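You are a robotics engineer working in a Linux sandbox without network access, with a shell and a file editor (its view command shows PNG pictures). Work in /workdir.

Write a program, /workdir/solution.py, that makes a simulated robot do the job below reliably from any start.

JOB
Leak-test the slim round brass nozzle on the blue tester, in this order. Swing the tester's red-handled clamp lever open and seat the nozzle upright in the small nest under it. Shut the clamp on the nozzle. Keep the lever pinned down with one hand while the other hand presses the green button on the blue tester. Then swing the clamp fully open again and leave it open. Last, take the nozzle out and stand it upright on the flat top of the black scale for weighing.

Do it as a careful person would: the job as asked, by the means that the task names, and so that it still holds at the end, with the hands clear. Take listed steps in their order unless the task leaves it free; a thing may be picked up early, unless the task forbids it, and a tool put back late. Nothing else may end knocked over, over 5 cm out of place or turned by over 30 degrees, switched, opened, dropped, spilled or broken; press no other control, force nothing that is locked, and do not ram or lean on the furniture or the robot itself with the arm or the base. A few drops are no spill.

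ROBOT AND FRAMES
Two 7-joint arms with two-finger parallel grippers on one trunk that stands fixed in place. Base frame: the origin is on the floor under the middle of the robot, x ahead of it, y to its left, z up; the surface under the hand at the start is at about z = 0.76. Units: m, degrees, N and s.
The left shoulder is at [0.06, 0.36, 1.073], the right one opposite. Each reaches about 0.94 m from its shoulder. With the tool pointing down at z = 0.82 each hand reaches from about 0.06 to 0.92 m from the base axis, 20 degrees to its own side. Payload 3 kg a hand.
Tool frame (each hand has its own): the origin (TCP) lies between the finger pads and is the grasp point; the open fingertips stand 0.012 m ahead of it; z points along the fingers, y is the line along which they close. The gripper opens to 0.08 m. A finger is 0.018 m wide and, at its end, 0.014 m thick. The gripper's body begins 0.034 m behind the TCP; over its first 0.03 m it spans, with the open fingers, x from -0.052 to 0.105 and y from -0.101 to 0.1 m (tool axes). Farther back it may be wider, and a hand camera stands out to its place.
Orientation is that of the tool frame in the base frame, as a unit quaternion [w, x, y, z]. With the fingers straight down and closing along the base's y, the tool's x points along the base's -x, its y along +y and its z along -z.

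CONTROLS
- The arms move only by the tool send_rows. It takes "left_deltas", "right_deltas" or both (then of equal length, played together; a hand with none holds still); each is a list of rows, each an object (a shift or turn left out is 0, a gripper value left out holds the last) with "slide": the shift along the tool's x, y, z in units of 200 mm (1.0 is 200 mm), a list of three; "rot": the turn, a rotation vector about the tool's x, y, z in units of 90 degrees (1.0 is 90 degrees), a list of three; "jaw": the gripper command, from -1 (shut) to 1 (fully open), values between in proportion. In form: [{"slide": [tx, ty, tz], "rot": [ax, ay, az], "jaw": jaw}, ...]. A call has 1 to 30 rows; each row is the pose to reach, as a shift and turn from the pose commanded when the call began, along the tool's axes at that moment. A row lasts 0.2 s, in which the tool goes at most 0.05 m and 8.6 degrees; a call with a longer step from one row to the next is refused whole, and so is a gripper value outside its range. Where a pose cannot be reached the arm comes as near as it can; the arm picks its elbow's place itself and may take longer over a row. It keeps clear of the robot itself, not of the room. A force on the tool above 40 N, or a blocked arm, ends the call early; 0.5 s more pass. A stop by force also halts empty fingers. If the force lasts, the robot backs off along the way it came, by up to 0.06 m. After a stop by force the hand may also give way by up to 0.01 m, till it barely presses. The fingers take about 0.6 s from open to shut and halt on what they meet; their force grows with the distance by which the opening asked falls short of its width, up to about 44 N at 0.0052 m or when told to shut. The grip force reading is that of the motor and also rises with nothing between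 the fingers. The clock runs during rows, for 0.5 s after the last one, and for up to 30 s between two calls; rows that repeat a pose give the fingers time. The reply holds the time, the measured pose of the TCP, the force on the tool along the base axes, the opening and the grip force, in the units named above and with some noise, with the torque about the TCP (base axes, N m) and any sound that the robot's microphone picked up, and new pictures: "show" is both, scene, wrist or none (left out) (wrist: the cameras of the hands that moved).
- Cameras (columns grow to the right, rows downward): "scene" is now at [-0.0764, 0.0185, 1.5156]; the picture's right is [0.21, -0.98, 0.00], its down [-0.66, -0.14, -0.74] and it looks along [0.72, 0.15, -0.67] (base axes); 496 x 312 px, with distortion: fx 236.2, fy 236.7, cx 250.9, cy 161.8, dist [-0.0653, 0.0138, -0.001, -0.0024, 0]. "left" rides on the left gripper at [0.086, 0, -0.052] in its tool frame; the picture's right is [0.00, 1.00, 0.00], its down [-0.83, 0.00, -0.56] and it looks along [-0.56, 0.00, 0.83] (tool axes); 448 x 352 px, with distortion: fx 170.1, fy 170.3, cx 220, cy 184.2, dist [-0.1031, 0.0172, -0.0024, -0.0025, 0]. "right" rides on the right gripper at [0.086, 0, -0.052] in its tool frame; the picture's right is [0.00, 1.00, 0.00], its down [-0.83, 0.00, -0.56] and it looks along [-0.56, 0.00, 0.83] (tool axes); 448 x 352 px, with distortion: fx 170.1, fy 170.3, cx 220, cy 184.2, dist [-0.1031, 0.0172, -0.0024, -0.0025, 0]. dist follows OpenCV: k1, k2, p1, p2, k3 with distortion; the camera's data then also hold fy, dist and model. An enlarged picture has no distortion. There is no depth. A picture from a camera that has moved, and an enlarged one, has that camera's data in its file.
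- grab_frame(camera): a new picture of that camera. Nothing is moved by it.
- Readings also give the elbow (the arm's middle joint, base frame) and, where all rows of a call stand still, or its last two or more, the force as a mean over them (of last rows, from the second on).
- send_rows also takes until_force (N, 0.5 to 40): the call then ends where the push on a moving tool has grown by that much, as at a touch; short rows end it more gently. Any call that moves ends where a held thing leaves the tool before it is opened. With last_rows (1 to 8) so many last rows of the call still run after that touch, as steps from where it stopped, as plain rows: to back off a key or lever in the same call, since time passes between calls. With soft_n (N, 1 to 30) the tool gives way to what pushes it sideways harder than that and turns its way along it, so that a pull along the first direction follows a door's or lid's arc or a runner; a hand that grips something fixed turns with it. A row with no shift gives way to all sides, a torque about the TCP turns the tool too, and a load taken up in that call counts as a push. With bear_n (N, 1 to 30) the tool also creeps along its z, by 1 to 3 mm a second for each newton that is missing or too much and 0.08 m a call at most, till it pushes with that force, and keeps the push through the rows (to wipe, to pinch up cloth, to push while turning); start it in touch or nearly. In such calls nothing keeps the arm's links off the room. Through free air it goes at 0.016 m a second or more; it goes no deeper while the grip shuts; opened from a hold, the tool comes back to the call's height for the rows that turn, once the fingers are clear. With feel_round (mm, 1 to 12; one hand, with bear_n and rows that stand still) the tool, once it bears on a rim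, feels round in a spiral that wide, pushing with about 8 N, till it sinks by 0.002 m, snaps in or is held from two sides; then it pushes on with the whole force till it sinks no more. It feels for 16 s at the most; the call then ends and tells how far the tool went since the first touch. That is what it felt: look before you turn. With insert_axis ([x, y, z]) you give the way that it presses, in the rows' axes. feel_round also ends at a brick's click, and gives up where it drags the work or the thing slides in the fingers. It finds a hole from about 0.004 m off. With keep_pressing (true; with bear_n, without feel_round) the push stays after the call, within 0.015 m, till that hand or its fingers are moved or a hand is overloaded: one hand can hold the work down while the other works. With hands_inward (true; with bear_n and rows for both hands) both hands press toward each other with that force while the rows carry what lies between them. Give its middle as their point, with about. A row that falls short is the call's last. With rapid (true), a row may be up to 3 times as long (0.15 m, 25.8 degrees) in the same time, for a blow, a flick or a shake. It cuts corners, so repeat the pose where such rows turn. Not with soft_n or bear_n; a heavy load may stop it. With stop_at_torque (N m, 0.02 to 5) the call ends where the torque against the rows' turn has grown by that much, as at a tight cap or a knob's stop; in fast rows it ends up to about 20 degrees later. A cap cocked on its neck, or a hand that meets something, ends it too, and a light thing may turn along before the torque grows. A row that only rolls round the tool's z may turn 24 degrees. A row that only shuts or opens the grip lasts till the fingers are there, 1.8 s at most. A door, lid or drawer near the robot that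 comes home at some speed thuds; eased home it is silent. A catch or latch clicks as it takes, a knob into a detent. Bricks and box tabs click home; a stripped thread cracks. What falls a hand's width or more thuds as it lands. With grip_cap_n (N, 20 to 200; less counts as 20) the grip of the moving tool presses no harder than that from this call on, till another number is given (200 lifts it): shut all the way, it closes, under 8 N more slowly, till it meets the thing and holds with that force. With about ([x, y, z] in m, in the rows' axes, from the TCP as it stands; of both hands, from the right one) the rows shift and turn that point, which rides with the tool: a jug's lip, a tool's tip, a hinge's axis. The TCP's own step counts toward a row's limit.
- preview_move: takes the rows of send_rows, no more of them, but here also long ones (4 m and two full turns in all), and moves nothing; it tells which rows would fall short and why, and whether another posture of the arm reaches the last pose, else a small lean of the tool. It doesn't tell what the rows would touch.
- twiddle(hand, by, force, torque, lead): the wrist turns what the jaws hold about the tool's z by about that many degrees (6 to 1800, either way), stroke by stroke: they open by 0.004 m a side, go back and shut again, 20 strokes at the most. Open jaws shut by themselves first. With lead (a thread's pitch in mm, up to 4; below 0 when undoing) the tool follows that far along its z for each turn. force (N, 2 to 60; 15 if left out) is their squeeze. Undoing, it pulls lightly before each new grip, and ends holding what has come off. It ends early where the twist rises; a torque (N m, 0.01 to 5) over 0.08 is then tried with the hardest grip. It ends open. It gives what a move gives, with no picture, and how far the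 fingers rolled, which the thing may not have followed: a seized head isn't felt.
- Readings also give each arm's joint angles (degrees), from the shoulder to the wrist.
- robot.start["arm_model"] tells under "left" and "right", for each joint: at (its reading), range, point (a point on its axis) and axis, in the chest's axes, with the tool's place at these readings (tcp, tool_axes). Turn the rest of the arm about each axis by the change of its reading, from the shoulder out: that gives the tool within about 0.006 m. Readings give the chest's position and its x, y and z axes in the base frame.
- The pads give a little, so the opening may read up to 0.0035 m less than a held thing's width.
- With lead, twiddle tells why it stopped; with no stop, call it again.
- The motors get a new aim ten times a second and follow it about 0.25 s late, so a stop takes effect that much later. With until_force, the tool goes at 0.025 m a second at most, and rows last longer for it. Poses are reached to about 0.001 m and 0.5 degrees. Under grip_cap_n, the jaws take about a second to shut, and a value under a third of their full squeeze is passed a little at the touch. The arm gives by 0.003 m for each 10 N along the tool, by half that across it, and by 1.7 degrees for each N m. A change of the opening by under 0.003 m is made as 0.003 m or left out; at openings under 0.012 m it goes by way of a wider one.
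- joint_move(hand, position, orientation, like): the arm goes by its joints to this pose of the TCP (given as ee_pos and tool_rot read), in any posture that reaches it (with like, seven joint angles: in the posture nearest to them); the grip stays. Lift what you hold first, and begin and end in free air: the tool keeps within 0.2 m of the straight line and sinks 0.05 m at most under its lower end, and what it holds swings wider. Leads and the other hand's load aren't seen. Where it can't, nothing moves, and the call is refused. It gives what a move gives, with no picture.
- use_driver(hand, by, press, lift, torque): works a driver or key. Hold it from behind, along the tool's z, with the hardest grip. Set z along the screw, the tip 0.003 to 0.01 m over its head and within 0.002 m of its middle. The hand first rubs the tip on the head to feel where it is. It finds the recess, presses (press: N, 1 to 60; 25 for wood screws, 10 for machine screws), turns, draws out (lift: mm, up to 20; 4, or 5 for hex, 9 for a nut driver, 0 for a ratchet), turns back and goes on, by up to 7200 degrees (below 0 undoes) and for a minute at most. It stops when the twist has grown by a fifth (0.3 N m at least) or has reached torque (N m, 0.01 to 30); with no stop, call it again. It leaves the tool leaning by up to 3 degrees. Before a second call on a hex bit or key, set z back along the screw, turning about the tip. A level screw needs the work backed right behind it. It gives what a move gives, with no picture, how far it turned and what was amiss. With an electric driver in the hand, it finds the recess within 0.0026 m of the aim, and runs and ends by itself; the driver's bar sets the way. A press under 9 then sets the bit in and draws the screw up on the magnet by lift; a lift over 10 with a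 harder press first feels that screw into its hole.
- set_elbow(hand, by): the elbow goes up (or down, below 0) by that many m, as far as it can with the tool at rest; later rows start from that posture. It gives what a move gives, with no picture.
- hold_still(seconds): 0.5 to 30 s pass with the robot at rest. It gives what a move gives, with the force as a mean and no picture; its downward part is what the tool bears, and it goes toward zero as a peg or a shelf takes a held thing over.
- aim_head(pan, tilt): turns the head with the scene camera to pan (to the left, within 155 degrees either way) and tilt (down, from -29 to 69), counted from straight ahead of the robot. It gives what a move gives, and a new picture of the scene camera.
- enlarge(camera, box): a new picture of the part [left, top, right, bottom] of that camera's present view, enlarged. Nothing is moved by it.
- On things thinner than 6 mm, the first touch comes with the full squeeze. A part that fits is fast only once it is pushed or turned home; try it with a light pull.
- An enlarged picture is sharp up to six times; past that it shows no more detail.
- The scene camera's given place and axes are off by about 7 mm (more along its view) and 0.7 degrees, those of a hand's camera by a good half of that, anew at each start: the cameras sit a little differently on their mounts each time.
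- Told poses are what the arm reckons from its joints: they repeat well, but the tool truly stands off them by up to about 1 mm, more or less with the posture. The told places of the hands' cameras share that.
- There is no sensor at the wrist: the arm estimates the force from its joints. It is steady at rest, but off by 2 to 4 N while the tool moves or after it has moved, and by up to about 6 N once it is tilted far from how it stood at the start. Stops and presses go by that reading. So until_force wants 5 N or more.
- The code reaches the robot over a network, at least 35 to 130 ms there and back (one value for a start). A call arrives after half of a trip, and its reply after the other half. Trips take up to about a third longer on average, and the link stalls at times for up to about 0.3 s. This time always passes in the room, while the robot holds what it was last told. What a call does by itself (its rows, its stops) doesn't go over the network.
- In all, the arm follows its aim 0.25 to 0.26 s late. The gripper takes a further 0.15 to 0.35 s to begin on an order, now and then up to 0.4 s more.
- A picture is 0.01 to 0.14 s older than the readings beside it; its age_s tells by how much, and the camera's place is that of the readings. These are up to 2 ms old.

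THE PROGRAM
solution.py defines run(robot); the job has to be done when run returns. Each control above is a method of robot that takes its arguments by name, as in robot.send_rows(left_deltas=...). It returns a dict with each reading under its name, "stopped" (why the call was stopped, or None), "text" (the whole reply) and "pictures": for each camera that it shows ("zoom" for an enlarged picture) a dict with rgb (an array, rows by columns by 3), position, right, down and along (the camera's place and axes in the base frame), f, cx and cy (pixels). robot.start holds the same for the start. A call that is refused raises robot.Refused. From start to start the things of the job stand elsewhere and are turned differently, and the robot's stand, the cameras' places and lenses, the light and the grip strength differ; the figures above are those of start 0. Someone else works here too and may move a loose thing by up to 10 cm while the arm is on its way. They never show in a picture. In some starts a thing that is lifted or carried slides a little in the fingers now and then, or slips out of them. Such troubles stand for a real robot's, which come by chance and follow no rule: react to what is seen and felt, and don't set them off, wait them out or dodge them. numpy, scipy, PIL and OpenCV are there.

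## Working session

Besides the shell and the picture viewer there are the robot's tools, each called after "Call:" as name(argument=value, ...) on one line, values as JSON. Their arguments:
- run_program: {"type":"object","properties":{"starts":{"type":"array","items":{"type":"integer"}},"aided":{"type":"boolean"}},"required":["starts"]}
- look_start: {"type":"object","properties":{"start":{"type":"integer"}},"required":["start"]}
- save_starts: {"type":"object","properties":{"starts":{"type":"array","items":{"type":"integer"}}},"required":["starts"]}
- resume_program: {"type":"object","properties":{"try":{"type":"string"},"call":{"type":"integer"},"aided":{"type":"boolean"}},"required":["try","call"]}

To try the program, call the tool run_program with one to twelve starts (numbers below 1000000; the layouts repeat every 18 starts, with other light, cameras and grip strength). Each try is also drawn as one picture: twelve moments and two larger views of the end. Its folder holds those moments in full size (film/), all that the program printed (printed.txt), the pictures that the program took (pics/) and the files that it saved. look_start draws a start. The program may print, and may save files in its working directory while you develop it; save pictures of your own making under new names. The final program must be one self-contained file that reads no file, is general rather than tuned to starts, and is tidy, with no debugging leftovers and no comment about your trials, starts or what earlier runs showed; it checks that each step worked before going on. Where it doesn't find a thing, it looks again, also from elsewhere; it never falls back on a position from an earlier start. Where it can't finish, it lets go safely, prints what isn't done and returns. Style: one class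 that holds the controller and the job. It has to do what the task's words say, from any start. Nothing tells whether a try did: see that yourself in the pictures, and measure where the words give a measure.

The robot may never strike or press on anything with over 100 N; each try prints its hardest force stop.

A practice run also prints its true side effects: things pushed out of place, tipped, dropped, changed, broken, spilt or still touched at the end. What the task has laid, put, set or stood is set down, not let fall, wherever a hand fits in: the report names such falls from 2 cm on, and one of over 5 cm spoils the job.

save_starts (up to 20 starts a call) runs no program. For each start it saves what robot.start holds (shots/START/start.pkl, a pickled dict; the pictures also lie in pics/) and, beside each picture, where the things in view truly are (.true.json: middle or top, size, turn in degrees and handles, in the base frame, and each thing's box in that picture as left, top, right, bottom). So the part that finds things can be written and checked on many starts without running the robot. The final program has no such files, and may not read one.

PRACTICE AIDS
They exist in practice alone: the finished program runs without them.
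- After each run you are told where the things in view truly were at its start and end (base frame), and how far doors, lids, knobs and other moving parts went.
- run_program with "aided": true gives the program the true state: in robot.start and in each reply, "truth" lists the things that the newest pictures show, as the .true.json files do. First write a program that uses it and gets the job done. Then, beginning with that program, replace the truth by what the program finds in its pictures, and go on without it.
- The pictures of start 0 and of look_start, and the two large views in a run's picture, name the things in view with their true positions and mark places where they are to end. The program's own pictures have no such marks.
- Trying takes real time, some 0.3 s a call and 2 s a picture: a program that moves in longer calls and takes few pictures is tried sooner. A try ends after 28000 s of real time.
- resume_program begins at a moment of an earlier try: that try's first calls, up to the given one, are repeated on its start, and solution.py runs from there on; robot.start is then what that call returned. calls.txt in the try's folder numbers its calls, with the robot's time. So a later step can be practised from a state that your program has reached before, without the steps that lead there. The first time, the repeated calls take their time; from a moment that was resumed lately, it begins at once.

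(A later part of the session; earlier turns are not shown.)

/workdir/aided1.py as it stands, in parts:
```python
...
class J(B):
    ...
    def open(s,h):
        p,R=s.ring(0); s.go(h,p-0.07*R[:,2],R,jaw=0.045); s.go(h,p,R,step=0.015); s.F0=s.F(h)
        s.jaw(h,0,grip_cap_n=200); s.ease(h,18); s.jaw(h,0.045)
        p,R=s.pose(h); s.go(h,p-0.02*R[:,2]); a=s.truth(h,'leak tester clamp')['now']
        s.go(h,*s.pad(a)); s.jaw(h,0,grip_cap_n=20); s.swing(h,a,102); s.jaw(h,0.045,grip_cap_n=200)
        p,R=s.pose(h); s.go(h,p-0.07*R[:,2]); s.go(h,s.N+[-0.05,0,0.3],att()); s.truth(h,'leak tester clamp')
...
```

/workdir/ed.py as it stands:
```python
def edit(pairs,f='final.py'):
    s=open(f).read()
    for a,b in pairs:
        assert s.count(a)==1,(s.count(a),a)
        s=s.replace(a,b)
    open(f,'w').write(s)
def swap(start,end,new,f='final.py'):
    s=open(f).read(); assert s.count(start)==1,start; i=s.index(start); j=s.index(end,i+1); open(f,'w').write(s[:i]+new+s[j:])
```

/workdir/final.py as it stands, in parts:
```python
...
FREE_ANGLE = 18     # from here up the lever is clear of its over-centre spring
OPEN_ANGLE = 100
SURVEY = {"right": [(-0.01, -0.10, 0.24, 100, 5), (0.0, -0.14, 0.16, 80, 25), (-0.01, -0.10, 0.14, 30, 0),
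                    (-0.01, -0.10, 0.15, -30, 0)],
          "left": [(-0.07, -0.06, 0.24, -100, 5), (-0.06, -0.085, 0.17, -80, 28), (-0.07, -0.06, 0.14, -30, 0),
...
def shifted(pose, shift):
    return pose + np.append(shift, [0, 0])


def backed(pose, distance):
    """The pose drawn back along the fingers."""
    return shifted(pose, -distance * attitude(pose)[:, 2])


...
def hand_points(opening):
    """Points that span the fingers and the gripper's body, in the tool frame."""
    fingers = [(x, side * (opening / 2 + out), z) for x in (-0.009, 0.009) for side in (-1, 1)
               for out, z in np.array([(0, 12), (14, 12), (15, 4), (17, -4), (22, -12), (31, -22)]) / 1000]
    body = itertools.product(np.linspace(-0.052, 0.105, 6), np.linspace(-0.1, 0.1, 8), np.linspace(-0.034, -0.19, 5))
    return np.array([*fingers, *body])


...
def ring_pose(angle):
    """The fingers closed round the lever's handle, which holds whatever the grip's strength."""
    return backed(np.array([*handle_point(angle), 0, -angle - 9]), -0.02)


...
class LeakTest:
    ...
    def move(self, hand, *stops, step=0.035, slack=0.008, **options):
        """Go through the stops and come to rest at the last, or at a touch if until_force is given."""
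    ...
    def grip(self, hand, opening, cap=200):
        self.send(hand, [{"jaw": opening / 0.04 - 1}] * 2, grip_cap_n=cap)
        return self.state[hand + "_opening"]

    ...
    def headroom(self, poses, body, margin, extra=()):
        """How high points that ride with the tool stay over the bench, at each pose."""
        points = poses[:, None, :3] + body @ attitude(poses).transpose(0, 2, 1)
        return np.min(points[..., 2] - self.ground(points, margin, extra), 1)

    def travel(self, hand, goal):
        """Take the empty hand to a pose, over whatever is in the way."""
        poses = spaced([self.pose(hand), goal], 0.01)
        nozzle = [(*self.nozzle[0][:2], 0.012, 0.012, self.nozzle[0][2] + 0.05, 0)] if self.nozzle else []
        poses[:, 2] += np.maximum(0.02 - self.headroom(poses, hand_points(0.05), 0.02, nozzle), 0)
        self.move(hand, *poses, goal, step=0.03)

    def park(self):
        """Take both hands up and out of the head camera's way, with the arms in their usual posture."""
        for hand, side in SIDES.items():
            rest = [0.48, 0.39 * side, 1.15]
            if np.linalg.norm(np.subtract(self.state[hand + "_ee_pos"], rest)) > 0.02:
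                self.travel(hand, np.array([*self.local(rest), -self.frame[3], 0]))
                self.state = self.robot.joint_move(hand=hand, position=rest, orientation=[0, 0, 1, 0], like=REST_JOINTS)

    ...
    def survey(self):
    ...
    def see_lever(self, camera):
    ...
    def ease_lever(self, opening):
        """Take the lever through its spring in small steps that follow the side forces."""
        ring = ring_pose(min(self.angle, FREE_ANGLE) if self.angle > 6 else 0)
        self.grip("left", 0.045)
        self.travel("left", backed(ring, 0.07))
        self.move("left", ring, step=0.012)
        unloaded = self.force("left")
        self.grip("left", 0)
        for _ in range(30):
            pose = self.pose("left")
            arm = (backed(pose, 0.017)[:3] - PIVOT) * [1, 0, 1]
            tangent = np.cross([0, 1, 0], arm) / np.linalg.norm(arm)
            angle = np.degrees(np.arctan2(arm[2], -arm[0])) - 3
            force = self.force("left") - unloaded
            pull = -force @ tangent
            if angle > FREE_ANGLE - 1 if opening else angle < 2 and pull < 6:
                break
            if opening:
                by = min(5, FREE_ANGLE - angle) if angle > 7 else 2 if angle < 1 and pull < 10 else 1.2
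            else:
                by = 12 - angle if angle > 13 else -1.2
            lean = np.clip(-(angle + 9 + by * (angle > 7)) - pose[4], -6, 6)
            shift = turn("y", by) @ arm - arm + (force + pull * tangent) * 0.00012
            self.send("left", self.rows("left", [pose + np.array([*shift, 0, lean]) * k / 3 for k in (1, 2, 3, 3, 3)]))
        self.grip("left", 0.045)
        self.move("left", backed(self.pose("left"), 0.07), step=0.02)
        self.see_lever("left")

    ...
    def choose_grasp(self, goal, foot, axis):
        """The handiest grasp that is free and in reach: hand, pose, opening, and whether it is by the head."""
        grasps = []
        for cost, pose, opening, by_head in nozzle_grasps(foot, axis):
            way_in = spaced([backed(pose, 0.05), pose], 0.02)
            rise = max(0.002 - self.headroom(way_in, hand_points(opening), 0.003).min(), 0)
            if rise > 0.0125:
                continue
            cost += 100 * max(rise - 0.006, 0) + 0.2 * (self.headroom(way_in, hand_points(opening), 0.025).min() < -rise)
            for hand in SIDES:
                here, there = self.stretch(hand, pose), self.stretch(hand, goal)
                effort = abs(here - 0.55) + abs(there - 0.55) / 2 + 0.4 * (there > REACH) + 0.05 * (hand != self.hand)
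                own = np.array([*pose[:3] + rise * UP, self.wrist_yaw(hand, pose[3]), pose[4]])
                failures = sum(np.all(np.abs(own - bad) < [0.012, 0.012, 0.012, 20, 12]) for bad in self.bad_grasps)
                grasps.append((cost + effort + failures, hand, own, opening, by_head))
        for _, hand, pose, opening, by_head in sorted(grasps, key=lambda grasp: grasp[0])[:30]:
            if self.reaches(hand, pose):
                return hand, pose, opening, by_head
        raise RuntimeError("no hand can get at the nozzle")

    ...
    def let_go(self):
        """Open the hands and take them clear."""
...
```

Call:
run_program(starts=[48,49,53], aided=true)

```text
start 48: the program ran to its end; ended at 406 s after 255 calls; force stops 5, the hardest at 40 N; side effects: test clamp is still touched; picture: runs/024_start48/film.png
truly, at the start (base frame, m): leak tester clamp middle [0.532, -0.05, 0.868], turned to -0.0 degrees (shut 0.0, open 100.0); brass nozzle middle [0.234, -0.091, 0.785], turned -6.0 degrees; leak tester nest top [0.535, -0.05, 0.795], turned -90.0 degrees; leak test start button middle [0.515, -0.185, 0.808], slid to -0.0 (shut 0.0, open 0.005); parts scale pan top [0.462, 0.18, 0.778], turned -90.0 degrees; full carton left flap middle [0.372, -0.357, 0.844], turned to 258.0 degrees (shut 0.0, open 240.0); full carton back flap middle [0.546, -0.458, 0.84], turned to 260.0 degrees (shut 0.0, open 240.0); parts scale middle [0.444, 0.18, 0.769], turned -90.0 degrees; parts scale tare button middle [0.358, 0.125, 0.779], slid to -0.0 (shut 0.0, open 0.002); brass fitting middle [0.514, -0.39, 0.788], turned -34.0 degrees; brass fitting middle [0.479, -0.39, 0.788], turned -71.0 degrees; brass fitting middle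 [0.443, -0.39, 0.788], turned -48.0 degrees; brass fitting middle [0.514, -0.424, 0.788], turned -61.0 degrees; brass fitting middle [0.479, -0.424, 0.788], turned -38.0 degrees; brass fitting middle [0.407, -0.39, 0.788], turned -85.0 degrees; brass fitting middle [0.443, -0.424, 0.788], turned -75.0 degrees
truly, at the end (base frame, m): leak tester clamp middle [0.532, -0.05, 0.868], turned to -0.0 degrees (shut 0.0, open 100.0); brass nozzle middle [0.234, -0.091, 0.785], turned -6.0 degrees; leak tester nest top [0.535, -0.05, 0.795], turned -90.0 degrees; leak test start button middle [0.515, -0.185, 0.808], slid to -0.0 (shut 0.0, open 0.005); parts scale pan top [0.462, 0.18, 0.778], turned -90.0 degrees; parts scale tare button middle [0.358, 0.125, 0.779], slid to -0.0 (shut 0.0, open 0.002); parts scale middle [0.444, 0.18, 0.769], turned -90.0 degrees; full carton left flap middle [0.372, -0.357, 0.844], turned to 258.0 degrees (shut 0.0, open 240.0); full carton back flap middle [0.546, -0.458, 0.84], turned to 260.0 degrees (shut 0.0, open 240.0); upper bench drawer middle [0.377, -0.245, 0.594], slid to 0.0 (shut 0.0, open 0.39); brass fitting middle [0.443, -0.39, 0.788], turned -48.0 degrees; brass fitting middle [0.407, -0.39, 0.788], turned -85.0 degrees; brass fitting middle [0.479, -0.39, 0.788], turned -71.0 degrees; left drawer selector middle [0.79, -0.09, 0.853], turned to 0.0 degrees (shut -50.0, open 50.0); brass fitting middle [0.372, -0.39, 0.788], turned -62.0 degrees; brass fitting middle [0.514, -0.39, 0.788], turned -34.0 degrees
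truly, parts that move: leak tester clamp turns from 0 (shut) to 100 (open) degrees: -0 at the start, -0 to -0 on the way, -0 at the end; leak test start button slides from 0 (shut) to 5 (open) mm: -0 at the start, -0 to -0 on the way, -0 at the end; full carton left flap turns from 0 (shut) to 240 (open) degrees: 258 at the start, 258 to 258 on the way, 258 at the end; full carton back flap turns from 0 (shut) to 240 (open) degrees: 260 at the start, 260 to 260 on the way, 260 at the end; parts scale tare button slides from 0 (shut) to 2 (open) mm: -0 at the start, -0 to -0 on the way, -0 at the end; full carton right flap turns from 0 (shut) to 240 (open) degrees: 258 at the start, 258 to 258 on the way, 258 at the end; left drawer selector turns from -50 (shut) to 50 (open) degrees: 0 at the start, 0 to 0 on the way, 0 at the end; right drawer selector turns from -50 (shut) to 50 (open) degrees: 0 at the start, 0 to 0 on the way, 0 at the end
0 -1.7/62.2 F3 -0.2/62.4 F1 1.0/62.2 F0 1.6/62.3 F0 1.1/62.8 F0 0.2/62.4 F0 -1.2/61.4 F0 0.5/62.7 F0
1.5 -1.8/63.9 F3 0.1/63.9 F0 0.9/63.4 F0 0.4/63.8 F0 0.7/64.2 F0 0.1/64.0 F-1STOP -1.1/63.7 F3 -0.1/63.9 F0
2.5 -2.2/64.4 F1STOP -0.5/64.5 F0 1.0/65.0 F0 0.9/65.2 F0 0.6/64.7 F0 0.2/65.6 F0 -1.2/64.9 F1 0.1/64.6 F0
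3.5 -1.3/66.0 F1 -0.7/65.9 F-1 -0.0/65.6 F0 2.3/66.0 F0 1.2/66.3 F0 -0.4/65.9 F-1 -1.0/66.4 F-2 -0.1/66.2 F-1
4.5 -1.7/66.9 F-2 -0.9/67.4 F-1 0.7/66.7 F0 1.5/66.9 F0STOP 1.3/66.6 F0 -0.3/66.0 F0 -0.8/67.0 F-3 -0.0/66.5 F0
5.5 -1.5/68.0 F0 -0.2/67.6 F0 0.1/67.6 F-5 1.1/67.7 F-1 0.9/67.3 F-2 -0.7/67.9 F-1 -0.8/67.4 F0 0.1/67.1 F0
Traceback (most recent call last):
  File "solution.py", line 1009, in run
    try: main(j)
         ~~~~^^^
  File "solution.py", line 1028, in main
    j.grip('left', 0.045)
    ~~~~~~^^^^^^^^^^^^^^^
  File "solution.py", line 435, in grip
    self.send(hand, [{"jaw": opening / 0.04 - 1}] * 2, grip_cap_n=cap)
    ~~~~~~~~~^^^^^^^^^^^^^^^^^^^^^^^^^^^^^^^^^^^^^^^^^^^^^^^^^^^^^^^^^
  File "solution.py", line 997, in send
    try: return LeakTest.send(s, h, rows, **k)
                ~~~~~~~~~~~~~^^^^^^^^^^^^^^^^^
  File "solution.py", line 420, in send
    raise RuntimeError(f"the {hand} arm stopped: {stop}")
RuntimeError: the left arm stopped: stopped in row 1 (left hand): the force on the tool passed its limit at 40 N (the readings are from after the stop); the commanded pose is now the measured one

t 405.7 calls 255

start 49: the program ran to its end; ended at 444 s after 260 calls; force stops 1, the hardest at 40 N; side effects: none; picture: runs/024_start49/film.png
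truly, at the start (base frame, m): leak tester clamp middle [0.582, 0.0, 0.868], turned to -0.0 degrees (shut 0.0, open 100.0); brass nozzle middle [0.258, 0.164, 0.785], turned 105.0 degrees; leak tester nest top [0.585, 0.0, 0.795], turned -90.0 degrees; leak test start button middle [0.565, -0.135, 0.808], slid to -0.0 (shut 0.0, open 0.005); parts scale pan top [0.468, 0.23, 0.778], turned -90.0 degrees
truly, at the end (base frame, m): leak tester clamp middle [0.582, 0.0, 0.868], turned to -0.0 degrees (shut 0.0, open 100.0); brass nozzle middle [0.258, 0.164, 0.785], turned 105.0 degrees; leak tester nest top [0.585, 0.0, 0.795], turned -90.0 degrees; leak test start button middle [0.565, -0.135, 0.808], slid to -0.0 (shut 0.0, open 0.005); parts scale pan top [0.468, 0.23, 0.778], turned -90.0 degrees; full carton left flap middle [0.422, -0.307, 0.844], turned to 258.0 degrees (shut 0.0, open 240.0); full carton back flap middle [0.596, -0.408, 0.84], turned to 260.0 degrees (shut 0.0, open 240.0); full carton right flap middle [0.422, -0.509, 0.844], turned to 258.0 degrees (shut 0.0, open 240.0); full carton middle [0.422, -0.408, 0.822], turned -90.0 degrees; cardboard divider middle [0.422, -0.408, 0.792], turned -90.0 degrees; brass fitting middle [0.493, -0.374, 0.788], turned -75.0 degrees; brass fitting middle [0.493, -0.408, 0.788], turned -42.0 degrees; brass fitting middle [0.457, -0.374, 0.788], turned -52.0 degrees; brass fitting middle [0.457, -0.408, 0.788], turned -79.0 degrees; brass fitting middle [0.529, -0.374, 0.788], turned -38.0 degrees; brass fitting middle [0.493, -0.34, 0.788], turned -48.0 degrees
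truly, parts that move: leak tester clamp turns from 0 (shut) to 100 (open) degrees: -0 at the start, -0 to -0 on the way, -0 at the end; leak test start button slides from 0 (shut) to 5 (open) mm: -0 at the start, -0 to -0 on the way, -0 at the end; parts scale tare button slides from 0 (shut) to 2 (open) mm: -0 at the start, -0 to -0 on the way, -0 at the end; full carton left flap turns from 0 (shut) to 240 (open) degrees: 258 at the start, 258 to 258 on the way, 258 at the end; full carton back flap turns from 0 (shut) to 240 (open) degrees: 260 at the start, 260 to 260 on the way, 260 at the end; full carton right flap turns from 0 (shut) to 240 (open) degrees: 258 at the start, 258 to 258 on the way, 258 at the end; right drawer selector turns from -50 (shut) to 50 (open) degrees: 0 at the start, 0 to 0 on the way, 0 at the end; left drawer selector turns from -50 (shut) to 50 (open) degrees: 0 at the start, 0 to 0 on the way, 0 at the end
0 -1.5/62.3 F0 -0.6/62.8 F0 0.2/62.3 F1 1.5/63.0 F0 0.7/62.3 F0 -0.6/62.4 F0 -1.1/62.2 F-1 0.2/62.5 F0
1.5 -0.9/64.1 F0 0.1/64.0 F0 1.0/64.2 F0 1.5/64.1 F0 1.2/63.8 F0 0.6/63.0 F-1 -1.5/64.0 F0 -0.1/64.1 F0
2.5 -1.1/64.6 F0 -0.5/64.4 F0 0.4/64.9 F-2 1.6/64.2 F1 0.7/64.7 F-1 0.2/64.0 F0 -1.2/65.2 F0 -0.2/65.0 F0
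3.5 -0.6/66.0 F0 -0.7/66.2 F0 0.2/65.6 F0 1.5/65.9 F-3 1.0/65.9 F-1 -0.1/65.7 F0 -0.7/66.0 F0 -0.3/66.0 F0
4.5 -1.5/67.3 F0 -0.7/66.4 F0 0.1/66.9 F-1 1.3/66.2 F-4 1.0/66.7 F0 -0.2/67.2 F-1STOP -0.5/66.2 F0 -0.4/66.1 F0
5.5 -1.8/67.8 F-2 -0.4/67.4 F-2STOP -0.4/67.8 F0 1.7/67.8 F-5 0.7/67.7 F0 -0.1/68.2 F0 -0.8/67.5 F0 0.3/67.8 F-1
7 -1.9/69.7 F-1 -0.8/69.2 F0 0.6/68.9 F-4 1.7/68.6 F0STOP 1.1/69.1 F0 -0.3/69.7 F1 -0.8/69.4 F2 0.1/68.6 F0
t 443.6 calls 260

start 53: the program ran to its end; ended at 429 s after 259 calls; force stops 3, the hardest at 40 N; side effects: none; picture: runs/024_start53/film.png
truly, at the start (base frame, m): leak tester clamp middle [0.632, -0.1, 0.868], turned to -0.0 degrees (shut 0.0, open 100.0); brass nozzle middle [0.412, -0.096, 0.785], turned -19.0 degrees; leak tester nest top [0.635, -0.1, 0.795], turned -90.0 degrees; leak test start button middle [0.615, -0.235, 0.808], slid to -0.0 (shut 0.0, open 0.005); parts scale pan top [0.625, 0.13, 0.778], turned -90.0 degrees; full carton left flap middle [0.472, -0.407, 0.844], turned to 258.0 degrees (shut 0.0, open 240.0); full carton back flap middle [0.646, -0.508, 0.84], turned to 260.0 degrees (shut 0.0, open 240.0); brass fitting middle [0.507, -0.474, 0.788], turned -52.0 degrees; brass fitting middle [0.543, -0.474, 0.788], turned -75.0 degrees; brass fitting middle [0.472, -0.474, 0.788], turned -89.0 degrees; full carton middle [0.472, -0.508, 0.822], turned -90.0 degrees; brass fitting middle [0.579, -0.474, 0.788], turned -38.0 degrees; brass fitting middle [0.436, -0.474, 0.788], turned -66.0 degrees; cardboard divider middle [0.472, -0.508, 0.792], turned -90.0 degrees; brass fitting middle [0.614, -0.474, 0.788], turned -61.0 degrees; brass fitting middle [0.401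, -0.474, 0.788], turned -43.0 degrees
truly, at the end (base frame, m): leak tester clamp middle [0.632, -0.1, 0.868], turned to -0.0 degrees (shut 0.0, open 100.0); brass nozzle middle [0.412, -0.096, 0.785], turned -19.0 degrees; leak tester nest top [0.635, -0.1, 0.795], turned -90.0 degrees; leak test start button middle [0.615, -0.235, 0.808], slid to -0.0 (shut 0.0, open 0.005); parts scale pan top [0.625, 0.13, 0.778], turned -90.0 degrees; full carton left flap middle [0.472, -0.407, 0.844], turned to 258.0 degrees (shut 0.0, open 240.0); full carton middle [0.472, -0.508, 0.822], turned -90.0 degrees; brass fitting middle [0.472, -0.44, 0.788], turned -62.0 degrees; brass fitting middle [0.507, -0.44, 0.788], turned -85.0 degrees; brass fitting middle [0.436, -0.44, 0.788], turned -39.0 degrees; full carton back flap middle [0.646, -0.508, 0.84], turned to 260.0 degrees (shut 0.0, open 240.0); brass fitting middle [0.543, -0.44, 0.788], turned -48.0 degrees; brass fitting middle [0.472, -0.474, 0.788], turned -89.0 degrees; brass fitting middle [0.507, -0.474, 0.788], turned -52.0 degrees; brass fitting middle [0.401, -0.44, 0.788], turned -76.0 degrees; brass fitting middle [0.436, -0.474, 0.788], turned -66.0 degrees
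truly, parts that move: leak tester clamp turns from 0 (shut) to 100 (open) degrees: -0 at the start, -0 to -0 on the way, -0 at the end; leak test start button slides from 0 (shut) to 5 (open) mm: -0 at the start, -0 to -0 on the way, -0 at the end; full carton left flap turns from 0 (shut) to 240 (open) degrees: 258 at the start, 258 to 258 on the way, 258 at the end; full carton back flap turns from 0 (shut) to 240 (open) degrees: 260 at the start, 260 to 260 on the way, 260 at the end; full carton right flap turns from 0 (shut) to 240 (open) degrees: 258 at the start, 258 to 258 on the way, 258 at the end; full carton front flap turns from 0 (shut) to 240 (open) degrees: 260 at the start, 260 to 260 on the way, 260 at the end; left drawer selector turns from -50 (shut) to 50 (open) degrees: 0 at the start, 0 to 0 on the way, 0 at the end; right drawer selector turns from -50 (shut) to 50 (open) degrees: 0 at the start, 0 to 0 on the way, 0 at the end
0 -1.7/62.4 F2 -0.3/61.9 F0 0.5/62.4 F1 1.4/62.5 F5 1.0/62.0 F1 -0.6/61.8 F-1STOP -1.0/62.1 F0 0.0/62.3 F1
1.5 -1.4/63.9 F1 -0.2/63.6 F0 0.9/64.0 F0 1.8/64.4 F1 1.2/63.8 F0 -0.4/63.6 F0 -1.1/63.7 F0 -0.1/63.5 F0
2.5 -1.5/64.1 F0 0.0/64.7 F-1 0.7/65.0 F0 1.5/65.2 F0 1.5/64.8 F0 -0.7/65.0 F0 -1.4/64.3 F1 0.0/64.8 F0
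3.5 -1.2/65.8 F0 -1.0/65.3 F0 0.1/65.5 F0 1.3/65.6 F-1 1.0/66.1 F-2 -0.7/66.1 F0 -1.1/65.2 F0 0.1/65.6 F0
4.5 -1.6/66.5 F-1 0.1/66.7 F0 0.9/66.6 F0 1.8/67.0 F0 0.8/66.2 F0 -0.1/66.7 F0 -1.0/66.3 F0 -0.2/67.2 F-2STOP
5.5 -2.4/68.1 F-1 -0.2/68.0 F-3 0.5/68.2 F-3 1.5/67.5 F0STOP 1.5/67.7 F-2 -0.1/67.9 F0STOP -0.9/67.4 F-2 -0.5/67.8 F0
7 -1.0/68.8 F0 -0.5/69.9 F0 -0.4/69.2 F0 1.4/68.8 F0STOP 0.5/69.5 F0 -0.3/68.9 F0 -1.2/69.0 F2 0.3/69.8 F2
t 428.8 calls 259
```

```bash
cd /workdir && cat > lev2.py <<'E'

def main(j):
    j.survey(); j.park(); j.see_lever('scene')
    ring = ring_pose(0)
    j.grip('left', 0.045); j.travel('left', backed(ring, 0.07))
    modes = {'4,0': [(0.004, 200), (0, 200)], '7,0': [(0.007, 200), (0, 200)], 'cap': [(0, 20), (0, 200)], '4,cap': [(0.004, 200), (0, 20), (0, 200)]}
    for name, seq in modes.items():
      row = []
      for dz in (0, 3, 5.5):
        for dy in (-1.5, -0.5, 0.5, 1.5, 1, 0, -1, 0):
            try:
                k = 'mv'
                j.move('left', backed(ring, 0.015), step=0.012)
                j.move('left', shifted(backed(ring, dz / 1000), [0, dy / 1000, 0]), step=0.012)
                for k, (o, cap) in enumerate(seq): j.grip('left', o, cap=cap)
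            except RuntimeError: row.append((dz, dy, k))
            try: j.grip('left', 0.045)
            except RuntimeError: row.append((dz, dy, 'open')); j.grip('left', 0.045)
      print(name, row)
    j.let_go()
E
cat final.py dev.py lev2.py > solution.py
```

```text
(no output)
```

Call:
run_program(starts=[48,49,53], aided=true)

```text
start 48: the program ran to its end; ended at 802 s after 530 calls; force stops 8, the hardest at 40 N; side effects: none; picture: runs/025_start48/film.png
truly, at the start (base frame, m): leak tester clamp middle [0.532, -0.05, 0.868], turned to -0.0 degrees (shut 0.0, open 100.0); brass nozzle middle [0.234, -0.091, 0.785], turned -6.0 degrees; leak tester nest top [0.535, -0.05, 0.795], turned -90.0 degrees; leak test start button middle [0.515, -0.185, 0.808], slid to -0.0 (shut 0.0, open 0.005); parts scale pan top [0.462, 0.18, 0.778], turned -90.0 degrees; full carton left flap middle [0.372, -0.357, 0.844], turned to 258.0 degrees (shut 0.0, open 240.0); full carton back flap middle [0.546, -0.458, 0.84], turned to 260.0 degrees (shut 0.0, open 240.0); parts scale middle [0.444, 0.18, 0.769], turned -90.0 degrees; parts scale tare button middle [0.358, 0.125, 0.779], slid to -0.0 (shut 0.0, open 0.002); brass fitting middle [0.514, -0.39, 0.788], turned -34.0 degrees; brass fitting middle [0.479, -0.39, 0.788], turned -71.0 degrees; brass fitting middle [0.443, -0.39, 0.788], turned -48.0 degrees; brass fitting middle [0.514, -0.424, 0.788], turned -61.0 degrees; brass fitting middle [0.479, -0.424, 0.788], turned -38.0 degrees; brass fitting middle [0.407, -0.39, 0.788], turned -85.0 degrees; brass fitting middle [0.443, -0.424, 0.788], turned -75.0 degrees
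truly, at the end (base frame, m): leak tester clamp middle [0.532, -0.05, 0.868], turned to -0.0 degrees (shut 0.0, open 100.0); brass nozzle middle [0.234, -0.091, 0.785], turned -6.0 degrees; leak tester nest top [0.535, -0.05, 0.795], turned -90.0 degrees; leak test start button middle [0.515, -0.185, 0.808], slid to -0.0 (shut 0.0, open 0.005); parts scale pan top [0.462, 0.18, 0.778], turned -90.0 degrees; full carton back flap middle [0.546, -0.458, 0.84], turned to 260.0 degrees (shut 0.0, open 240.0); full carton left flap middle [0.372, -0.357, 0.844], turned to 258.0 degrees (shut 0.0, open 240.0); brass fitting middle [0.479, -0.39, 0.788], turned -71.0 degrees; brass fitting middle [0.479, -0.424, 0.788], turned -38.0 degrees; brass fitting middle [0.514, -0.39, 0.788], turned -34.0 degrees; brass fitting middle [0.443, -0.39, 0.788], turned -48.0 degrees; full carton right flap middle [0.372, -0.559, 0.844], turned to 258.0 degrees (shut 0.0, open 240.0); brass fitting middle [0.514, -0.424, 0.788], turned -61.0 degrees; brass fitting middle [0.443, -0.424, 0.788], turned -75.0 degrees; full carton middle [0.372, -0.458, 0.822], turned -90.0 degrees; brass fitting middle [0.479, -0.458, 0.788], turned -65.0 degrees
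truly, parts that move: leak tester clamp turns from 0 (shut) to 100 (open) degrees: -0 at the start, -0 to -0 on the way, -0 at the end; leak test start button slides from 0 (shut) to 5 (open) mm: -0 at the start, -0 to -0 on the way, -0 at the end; full carton left flap turns from 0 (shut) to 240 (open) degrees: 258 at the start, 258 to 258 on the way, 258 at the end; full carton back flap turns from 0 (shut) to 240 (open) degrees: 260 at the start, 260 to 260 on the way, 260 at the end; parts scale tare button slides from 0 (shut) to 2 (open) mm: -0 at the start, -0 to -0 on the way, -0 at the end; full carton right flap turns from 0 (shut) to 240 (open) degrees: 258 at the start, 258 to 258 on the way, 258 at the end; left drawer selector turns from -50 (shut) to 50 (open) degrees: 0 at the start, 0 to 0 on the way, 0 at the end; right drawer selector turns from -50 (shut) to 50 (open) degrees: 0 at the start, 0 to 0 on the way, 0 at the end
4,0 [(0, 0.5, 1), (0, 1, 1)]
7,0 [(0, 0, 1), (0, -1, 1)]
cap [(3, -1.5, 0)]
4,cap [(0, 0, 1), (0, -1, 1), (3, -1.5, 1), (5.5, -0.5, 0), (5.5, 0.5, 1), (5.5, 1, 0)]
t 801.9 calls 530

start 49: the program ran to its end; ended at 867 s after 537 calls; force stops 1, the hardest at 40 N; side effects: none; picture: runs/025_start49/film.png
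truly, at the start (base frame, m): leak tester clamp middle [0.582, 0.0, 0.868], turned to -0.0 degrees (shut 0.0, open 100.0); brass nozzle middle [0.258, 0.164, 0.785], turned 105.0 degrees; leak tester nest top [0.585, 0.0, 0.795], turned -90.0 degrees; leak test start button middle [0.565, -0.135, 0.808], slid to -0.0 (shut 0.0, open 0.005); parts scale pan top [0.468, 0.23, 0.778], turned -90.0 degrees
truly, at the end (base frame, m): leak tester clamp middle [0.582, 0.0, 0.868], turned to -0.0 degrees (shut 0.0, open 100.0); brass nozzle middle [0.258, 0.164, 0.785], turned 105.0 degrees; leak tester nest top [0.585, 0.0, 0.795], turned -90.0 degrees; leak test start button middle [0.565, -0.135, 0.808], slid to -0.0 (shut 0.0, open 0.005); parts scale pan top [0.468, 0.23, 0.778], turned -90.0 degrees; full carton left flap middle [0.422, -0.307, 0.844], turned to 258.0 degrees (shut 0.0, open 240.0); full carton back flap middle [0.596, -0.408, 0.84], turned to 260.0 degrees (shut 0.0, open 240.0); full carton right flap middle [0.422, -0.509, 0.844], turned to 258.0 degrees (shut 0.0, open 240.0); full carton middle [0.422, -0.408, 0.822], turned -90.0 degrees; cardboard divider middle [0.422, -0.408, 0.792], turned -90.0 degrees; brass fitting middle [0.493, -0.374, 0.788], turned -75.0 degrees; brass fitting middle [0.493, -0.408, 0.788], turned -42.0 degrees; brass fitting middle [0.457, -0.374, 0.788], turned -52.0 degrees; brass fitting middle [0.457, -0.408, 0.788], turned -79.0 degrees; brass fitting middle [0.529, -0.374, 0.788], turned -38.0 degrees; brass fitting middle [0.493, -0.34, 0.788], turned -48.0 degrees
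truly, parts that move: leak tester clamp turns from 0 (shut) to 100 (open) degrees: -0 at the start, -0 to -0 on the way, -0 at the end; leak test start button slides from 0 (shut) to 5 (open) mm: -0 at the start, -0 to -0 on the way, -0 at the end; parts scale tare button slides from 0 (shut) to 2 (open) mm: -0 at the start, -0 to -0 on the way, -0 at the end; full carton left flap turns from 0 (shut) to 240 (open) degrees: 258 at the start, 258 to 258 on the way, 258 at the end; full carton back flap turns from 0 (shut) to 240 (open) degrees: 260 at the start, 260 to 260 on the way, 260 at the end; full carton right flap turns from 0 (shut) to 240 (open) degrees: 258 at the start, 258 to 258 on the way, 258 at the end; right drawer selector turns from -50 (shut) to 50 (open) degrees: 0 at the start, 0 to 0 on the way, 0 at the end; left drawer selector turns from -50 (shut) to 50 (open) degrees: 0 at the start, 0 to 0 on the way, 0 at the end
4,0 []
7,0 [(5.5, 0.5, 1)]
cap [(5.5, -0.5, 0), (5.5, 0.5, 0), (5.5, 1, 1), (5.5, 0, 0)]
4,cap [(5.5, -0.5, 2), (5.5, 0.5, 2), (5.5, 1.5, 2), (5.5, 1, 2)]
t 866.7 calls 537

start 53: the program ran to its end; ended at 838 s after 535 calls; force stops 3, the hardest at 40 N; side effects: none; picture: runs/025_start53/film.png
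truly, at the start (base frame, m): leak tester clamp middle [0.632, -0.1, 0.868], turned to -0.0 degrees (shut 0.0, open 100.0); brass nozzle middle [0.412, -0.096, 0.785], turned -19.0 degrees; leak tester nest top [0.635, -0.1, 0.795], turned -90.0 degrees; leak test start button middle [0.615, -0.235, 0.808], slid to -0.0 (shut 0.0, open 0.005); parts scale pan top [0.625, 0.13, 0.778], turned -90.0 degrees; full carton left flap middle [0.472, -0.407, 0.844], turned to 258.0 degrees (shut 0.0, open 240.0); full carton back flap middle [0.646, -0.508, 0.84], turned to 260.0 degrees (shut 0.0, open 240.0); brass fitting middle [0.507, -0.474, 0.788], turned -52.0 degrees; brass fitting middle [0.543, -0.474, 0.788], turned -75.0 degrees; brass fitting middle [0.472, -0.474, 0.788], turned -89.0 degrees; full carton middle [0.472, -0.508, 0.822], turned -90.0 degrees; brass fitting middle [0.579, -0.474, 0.788], turned -38.0 degrees; brass fitting middle [0.436, -0.474, 0.788], turned -66.0 degrees; cardboard divider middle [0.472, -0.508, 0.792], turned -90.0 degrees; brass fitting middle [0.614, -0.474, 0.788], turned -61.0 degrees; brass fitting middle [0.401, -0.474, 0.788], turned -43.0 degrees
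truly, at the end (base frame, m): leak tester clamp middle [0.632, -0.1, 0.868], turned to -0.0 degrees (shut 0.0, open 100.0); brass nozzle middle [0.412, -0.096, 0.785], turned -19.0 degrees; leak tester nest top [0.635, -0.1, 0.795], turned -90.0 degrees; leak test start button middle [0.615, -0.235, 0.808], slid to -0.0 (shut 0.0, open 0.005); parts scale pan top [0.625, 0.13, 0.778], turned -90.0 degrees; full carton left flap middle [0.472, -0.407, 0.844], turned to 258.0 degrees (shut 0.0, open 240.0); full carton middle [0.472, -0.508, 0.822], turned -90.0 degrees; brass fitting middle [0.472, -0.44, 0.788], turned -62.0 degrees; brass fitting middle [0.507, -0.44, 0.788], turned -85.0 degrees; brass fitting middle [0.436, -0.44, 0.788], turned -39.0 degrees; full carton back flap middle [0.646, -0.508, 0.84], turned to 260.0 degrees (shut 0.0, open 240.0); brass fitting middle [0.543, -0.44, 0.788], turned -48.0 degrees; brass fitting middle [0.472, -0.474, 0.788], turned -89.0 degrees; brass fitting middle [0.507, -0.474, 0.788], turned -52.0 degrees; brass fitting middle [0.401, -0.44, 0.788], turned -76.0 degrees; brass fitting middle [0.436, -0.474, 0.788], turned -66.0 degrees
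truly, parts that move: leak tester clamp turns from 0 (shut) to 100 (open) degrees: -0 at the start, -0 to -0 on the way, -0 at the end; leak test start button slides from 0 (shut) to 5 (open) mm: -0 at the start, -0 to -0 on the way, -0 at the end; full carton left flap turns from 0 (shut) to 240 (open) degrees: 258 at the start, 258 to 258 on the way, 258 at the end; full carton back flap turns from 0 (shut) to 240 (open) degrees: 260 at the start, 260 to 260 on the way, 260 at the end; full carton right flap turns from 0 (shut) to 240 (open) degrees: 258 at the start, 258 to 258 on the way, 258 at the end; full carton front flap turns from 0 (shut) to 240 (open) degrees: 260 at the start, 260 to 260 on the way, 260 at the end; left drawer selector turns from -50 (shut) to 50 (open) degrees: 0 at the start, 0 to 0 on the way, 0 at the end; right drawer selector turns from -50 (shut) to 50 (open) degrees: 0 at the start, 0 to 0 on the way, 0 at the end
4,0 [(5.5, 0.5, 0), (5.5, 1, 0)]
7,0 [(0, -1.5, 1), (5.5, -0.5, 1), (5.5, 0, 1), (5.5, 0, 'open')]
cap []
4,cap [(0, -1.5, 1), (5.5, 0, 1), (5.5, 0, 1)]
t 837.6 calls 535
```

```bash
cd /workdir && cp final.py exp.py && python - <<'E'
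from ed import edit
edit([("-angle - 9]), -0.02)", "-angle - 9]), -P['in'])"),
      ('''        self.grip("left", 0)
        for _ in range(30):''', '''        self.grip("left", P['op'])
        for _ in range(30):'''),
      ("backed(pose, 0.017)[:3]", "backed(pose, P['seat'])[:3]"),
      ("            pull = -force @ tangent\n", "            pull = -force @ tangent\n            P['log'].append((angle, pull, self.state['left_opening'] * 1000))\n"),
      ], 'exp.py')
E
cat > lev3.py <<'E'

P = {}
def main(j):
    j.survey(); j.park(); j.see_lever('scene')
    for par in ({'in': 0.017, 'op': 0, 'seat': 0.017}, {'in': 0.018, 'op': 0.004, 'seat': 0.014}):
        P.update(par); row = []
        for k in range(16):
            P['log'] = []
            try: j.ease_lever(opening=j.angle < 6); s = ''
            except RuntimeError: s = 'STOP@%d' % len(P['log']); j.let_go(); j.see_lever('scene')
            a = np.array(P['log'] or [(0, 0, 0)])
            row.append('%.0f°%dN%.0f%s' % (j.angle, a[:, 1].max(), a[:, 2].max(), s))
        print(par, ' '.join(row))
    j.let_go()
E
cat exp.py dev.py lev3.py > solution.py
```

```text
(no output)
```

Call:
run_program(starts=[48,49,53], aided=true)

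```text
start 48: the program ran to its end; ended at 935 s after 577 calls; force stops 0; side effects: none; picture: runs/026_start48/film.png
truly, at the start (base frame, m): leak tester clamp middle [0.532, -0.05, 0.868], turned to -0.0 degrees (shut 0.0, open 100.0); brass nozzle middle [0.234, -0.091, 0.785], turned -6.0 degrees; leak tester nest top [0.535, -0.05, 0.795], turned -90.0 degrees; leak test start button middle [0.515, -0.185, 0.808], slid to -0.0 (shut 0.0, open 0.005); parts scale pan top [0.462, 0.18, 0.778], turned -90.0 degrees; full carton left flap middle [0.372, -0.357, 0.844], turned to 258.0 degrees (shut 0.0, open 240.0); full carton back flap middle [0.546, -0.458, 0.84], turned to 260.0 degrees (shut 0.0, open 240.0); parts scale middle [0.444, 0.18, 0.769], turned -90.0 degrees; parts scale tare button middle [0.358, 0.125, 0.779], slid to -0.0 (shut 0.0, open 0.002); brass fitting middle [0.514, -0.39, 0.788], turned -34.0 degrees; brass fitting middle [0.479, -0.39, 0.788], turned -71.0 degrees; brass fitting middle [0.443, -0.39, 0.788], turned -48.0 degrees; brass fitting middle [0.514, -0.424, 0.788], turned -61.0 degrees; brass fitting middle [0.479, -0.424, 0.788], turned -38.0 degrees; brass fitting middle [0.407, -0.39, 0.788], turned -85.0 degrees; brass fitting middle [0.443, -0.424, 0.788], turned -75.0 degrees
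truly, at the end (base frame, m): leak tester clamp middle [0.532, -0.05, 0.868], turned to -0.0 degrees (shut 0.0, open 100.0); brass nozzle middle [0.234, -0.091, 0.785], turned -6.0 degrees; leak tester nest top [0.535, -0.05, 0.795], turned -90.0 degrees; leak test start button middle [0.515, -0.185, 0.808], slid to -0.0 (shut 0.0, open 0.005); parts scale pan top [0.462, 0.18, 0.778], turned -90.0 degrees; full carton back flap middle [0.546, -0.458, 0.84], turned to 260.0 degrees (shut 0.0, open 240.0); full carton left flap middle [0.372, -0.357, 0.844], turned to 258.0 degrees (shut 0.0, open 240.0); brass fitting middle [0.479, -0.39, 0.788], turned -71.0 degrees; brass fitting middle [0.479, -0.424, 0.788], turned -38.0 degrees; brass fitting middle [0.514, -0.39, 0.788], turned -34.0 degrees; brass fitting middle [0.443, -0.39, 0.788], turned -48.0 degrees; full carton right flap middle [0.372, -0.559, 0.844], turned to 258.0 degrees (shut 0.0, open 240.0); brass fitting middle [0.514, -0.424, 0.788], turned -61.0 degrees; brass fitting middle [0.443, -0.424, 0.788], turned -75.0 degrees; full carton middle [0.372, -0.458, 0.822], turned -90.0 degrees; brass fitting middle [0.479, -0.458, 0.788], turned -65.0 degrees
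truly, parts that move: leak tester clamp turns from 0 (shut) to 100 (open) degrees: -0 at the start, -0 to 20.3 on the way, -0 at the end; leak test start button slides from 0 (shut) to 5 (open) mm: -0 at the start, -0 to -0 on the way, -0 at the end; full carton left flap turns from 0 (shut) to 240 (open) degrees: 258 at the start, 258 to 258 on the way, 258 at the end; full carton back flap turns from 0 (shut) to 240 (open) degrees: 260 at the start, 260 to 260 on the way, 260 at the end; parts scale tare button slides from 0 (shut) to 2 (open) mm: -0 at the start, -0 to -0 on the way, -0 at the end; full carton right flap turns from 0 (shut) to 240 (open) degrees: 258 at the start, 258 to 258 on the way, 258 at the end; left drawer selector turns from -50 (shut) to 50 (open) degrees: 0 at the start, 0 to 0 on the way, 0 at the end; right drawer selector turns from -50 (shut) to 50 (open) degrees: 0 at the start, 0 to 0 on the way, 0 at the end
{'in': 0.017, 'op': 0, 'seat': 0.017} 16°28N0 0°25N0 16°28N0 0°24N0 16°29N0 0°25N0 16°29N0 0°26N0 16°27N0 0°25N0 16°28N0 0°25N0 16°27N0 0°26N0 16°27N0 0°26N0
{'in': 0.018, 'op': 0.004, 'seat': 0.014} 18°29N12 0°26N9STOP@11 20°30N12 0°24N10 20°30N9STOP@8 0°24N10 18°29N8STOP@8 0°18N10 20°30N8STOP@9 0°24N10 20°29N9STOP@8 0°20N9 10°31N8STOP@6 0°25N11 18°29N10 0°18N10
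t 934.7 calls 577

start 49: the program ran to its end; ended at 1021 s after 598 calls; force stops 0; side effects: none; picture: runs/026_start49/film.png
truly, at the start (base frame, m): leak tester clamp middle [0.582, 0.0, 0.868], turned to -0.0 degrees (shut 0.0, open 100.0); brass nozzle middle [0.258, 0.164, 0.785], turned 105.0 degrees; leak tester nest top [0.585, 0.0, 0.795], turned -90.0 degrees; leak test start button middle [0.565, -0.135, 0.808], slid to -0.0 (shut 0.0, open 0.005); parts scale pan top [0.468, 0.23, 0.778], turned -90.0 degrees
truly, at the end (base frame, m): leak tester clamp middle [0.582, 0.0, 0.868], turned to -0.0 degrees (shut 0.0, open 100.0); brass nozzle middle [0.258, 0.164, 0.785], turned 105.0 degrees; leak tester nest top [0.585, 0.0, 0.795], turned -90.0 degrees; leak test start button middle [0.565, -0.135, 0.808], slid to -0.0 (shut 0.0, open 0.005); parts scale pan top [0.468, 0.23, 0.778], turned -90.0 degrees; full carton left flap middle [0.422, -0.307, 0.844], turned to 258.0 degrees (shut 0.0, open 240.0); full carton back flap middle [0.596, -0.408, 0.84], turned to 260.0 degrees (shut 0.0, open 240.0); full carton right flap middle [0.422, -0.509, 0.844], turned to 258.0 degrees (shut 0.0, open 240.0); full carton middle [0.422, -0.408, 0.822], turned -90.0 degrees; cardboard divider middle [0.422, -0.408, 0.792], turned -90.0 degrees; brass fitting middle [0.493, -0.374, 0.788], turned -75.0 degrees; brass fitting middle [0.493, -0.408, 0.788], turned -42.0 degrees; brass fitting middle [0.457, -0.374, 0.788], turned -52.0 degrees; brass fitting middle [0.457, -0.408, 0.788], turned -79.0 degrees; brass fitting middle [0.493, -0.34, 0.788], turned -48.0 degrees; brass fitting middle [0.529, -0.374, 0.788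], turned -38.0 degrees
truly, parts that move: leak tester clamp turns from 0 (shut) to 100 (open) degrees: -0 at the start, -0 to 18.7 on the way, -0 at the end; leak test start button slides from 0 (shut) to 5 (open) mm: -0 at the start, -0 to -0 on the way, -0 at the end; parts scale tare button slides from 0 (shut) to 2 (open) mm: -0 at the start, -0 to -0 on the way, -0 at the end; full carton left flap turns from 0 (shut) to 240 (open) degrees: 258 at the start, 258 to 258 on the way, 258 at the end; full carton back flap turns from 0 (shut) to 240 (open) degrees: 260 at the start, 260 to 260 on the way, 260 at the end; full carton right flap turns from 0 (shut) to 240 (open) degrees: 258 at the start, 258 to 258 on the way, 258 at the end; right drawer selector turns from -50 (shut) to 50 (open) degrees: 0 at the start, 0 to 0 on the way, 0 at the end; left drawer selector turns from -50 (shut) to 50 (open) degrees: 0 at the start, 0 to 0 on the way, 0 at the end
{'in': 0.017, 'op': 0, 'seat': 0.017} 17°30N0 0°24N0 18°30N0 0°24N0 17°29N0 0°25N0 18°28N0 0°27N0 17°31N0 0°25N0 18°29N0 0°25N0 17°30N0 0°26N0 17°31N0 0°26N0
{'in': 0.018, 'op': 0.004, 'seat': 0.014} 19°30N9STOP@9 0°21N11 19°29N10STOP@9 0°18N9STOP@11 18°31N4 0°20N11 18°31N6 0°25N8STOP@11 16°31N9STOP@8 0°20N10 14°30N8STOP@7 0°25N9STOP@11 16°30N9STOP@8 0°25N10 14°31N11STOP@8 0°18N8
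t 1020.5 calls 598

start 53: the program ran to its end; ended at 1024 s after 591 calls; force stops 1, the hardest at 40 N; side effects: none; picture: runs/026_start53/film.png
truly, at the start (base frame, m): leak tester clamp middle [0.632, -0.1, 0.868], turned to -0.0 degrees (shut 0.0, open 100.0); brass nozzle middle [0.412, -0.096, 0.785], turned -19.0 degrees; leak tester nest top [0.635, -0.1, 0.795], turned -90.0 degrees; leak test start button middle [0.615, -0.235, 0.808], slid to -0.0 (shut 0.0, open 0.005); parts scale pan top [0.625, 0.13, 0.778], turned -90.0 degrees; full carton left flap middle [0.472, -0.407, 0.844], turned to 258.0 degrees (shut 0.0, open 240.0); full carton back flap middle [0.646, -0.508, 0.84], turned to 260.0 degrees (shut 0.0, open 240.0); brass fitting middle [0.507, -0.474, 0.788], turned -52.0 degrees; brass fitting middle [0.543, -0.474, 0.788], turned -75.0 degrees; brass fitting middle [0.472, -0.474, 0.788], turned -89.0 degrees; full carton middle [0.472, -0.508, 0.822], turned -90.0 degrees; brass fitting middle [0.579, -0.474, 0.788], turned -38.0 degrees; brass fitting middle [0.436, -0.474, 0.788], turned -66.0 degrees; cardboard divider middle [0.472, -0.508, 0.792], turned -90.0 degrees; brass fitting middle [0.614, -0.474, 0.788], turned -61.0 degrees; brass fitting middle [0.401, -0.474, 0.788], turned -43.0 degrees
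truly, at the end (base frame, m): leak tester clamp middle [0.638, -0.1, 0.901], turned to 18.6 degrees (shut 0.0, open 100.0); brass nozzle middle [0.412, -0.096, 0.785], turned -19.0 degrees; leak tester nest top [0.635, -0.1, 0.795], turned -90.0 degrees; leak test start button middle [0.615, -0.235, 0.808], slid to -0.0 (shut 0.0, open 0.005); parts scale pan top [0.625, 0.13, 0.778], turned -90.0 degrees; full carton left flap middle [0.472, -0.407, 0.844], turned to 258.0 degrees (shut 0.0, open 240.0); full carton middle [0.472, -0.508, 0.822], turned -90.0 degrees; brass fitting middle [0.472, -0.44, 0.788], turned -62.0 degrees; brass fitting middle [0.507, -0.44, 0.788], turned -85.0 degrees; brass fitting middle [0.436, -0.44, 0.788], turned -39.0 degrees; full carton back flap middle [0.646, -0.508, 0.84], turned to 260.0 degrees (shut 0.0, open 240.0); brass fitting middle [0.543, -0.44, 0.788], turned -48.0 degrees; brass fitting middle [0.472, -0.474, 0.788], turned -89.0 degrees; brass fitting middle [0.507, -0.474, 0.788], turned -52.0 degrees; brass fitting middle [0.401, -0.44, 0.788], turned -76.0 degrees; brass fitting middle [0.436, -0.474, 0.788], turned -66.0 degrees
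truly, parts that move: leak tester clamp turns from 0 (shut) to 100 (open) degrees: -0 at the start, -0 to 19.2 on the way, 18.6 at the end; leak test start button slides from 0 (shut) to 5 (open) mm: -0 at the start, -0 to -0 on the way, -0 at the end; full carton left flap turns from 0 (shut) to 240 (open) degrees: 258 at the start, 258 to 258 on the way, 258 at the end; full carton back flap turns from 0 (shut) to 240 (open) degrees: 260 at the start, 260 to 260 on the way, 260 at the end; full carton right flap turns from 0 (shut) to 240 (open) degrees: 258 at the start, 258 to 258 on the way, 258 at the end; full carton front flap turns from 0 (shut) to 240 (open) degrees: 260 at the start, 260 to 260 on the way, 260 at the end; left drawer selector turns from -50 (shut) to 50 (open) degrees: 0 at the start, 0 to 0 on the way, 0 at the end; right drawer selector turns from -50 (shut) to 50 (open) degrees: 0 at the start, 0 to 0 on the way, 0 at the end
{'in': 0.017, 'op': 0, 'seat': 0.017} 18°29N0 0°25N0 17°28N0 0°25N0 18°28N0 0°26N0 17°28N0 0°27N0 18°28N0 0°26N0 17°28N0 0°26N0 16°29N0 0°26N0 17°29N0 0°25N0
{'in': 0.018, 'op': 0.004, 'seat': 0.014} 19°30N8STOP@8 0°19N10 18°32N8STOP@9 0°22N8 18°28N8STOP@9 0°20N8 16°29N7STOP@7 0°25N7 18°31N7STOP@9 0°25N7STOP@12 19°28N8STOP@8 0°25N6 18°28N8STOP@8 0°20N8STOP@12 0°27N6STOP@5 18°28N8STOP@9
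t 1023.6 calls 591
```

```bash
cd /workdir && python - <<'E'
from ed import edit
edit([("-angle - 9]), -0.02)", "-angle - 9]), -RING_DEPTH)"),
      ("backed(pose, 0.017)[:3]", "backed(pose, RING_DEPTH)[:3]"),
      ("OPEN_ANGLE = 100\n", "OPEN_ANGLE = 100\nRING_DEPTH = 0.017  # this far behind the TCP the shut fingers leave room for the lever's handle\n"),
      ("""            cost += 100 * max(rise - 0.006, 0) + 0.2 * (self.headroom(way_in, hand_points(opening), 0.025).min() < -rise)
""", """            cramped = self.headroom(way_in, hand_points(opening), 0.025).min() < -rise
            cost += 100 * max(rise - 0.006, 0) + 0.2 * cramped
""")])
s = open('final.py').read().rstrip('\n') + '\n'; open('final.py', 'w').write(s)
E
awk 'length>120' final.py; python -m pyflakes final.py 2>/dev/null; python -c "import final"; cp final.py solution.py; cp final.py final_v3.py; diff final_v2.py final_v3.py
```

```text
39a40
> RING_DEPTH = 0.017  # this far behind the TCP the shut fingers leave room for the lever's handle
145c146
<     return backed(np.array([*handle_point(angle), 0, -angle - 9]), -0.02)
---
>     return backed(np.array([*handle_point(angle), 0, -angle - 9]), -RING_DEPTH)
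544c545
<             arm = (backed(pose, 0.017)[:3] - PIVOT) * [1, 0, 1]
---
>             arm = (backed(pose, RING_DEPTH)[:3] - PIVOT) * [1, 0, 1]
712c713,714
<             cost += 100 * max(rise - 0.006, 0) + 0.2 * (self.headroom(way_in, hand_points(opening), 0.025).min() < -rise)
---
>             cramped = self.headroom(way_in, hand_points(opening), 0.025).min() < -rise
>             cost += 100 * max(rise - 0.006, 0) + 0.2 * cramped
```

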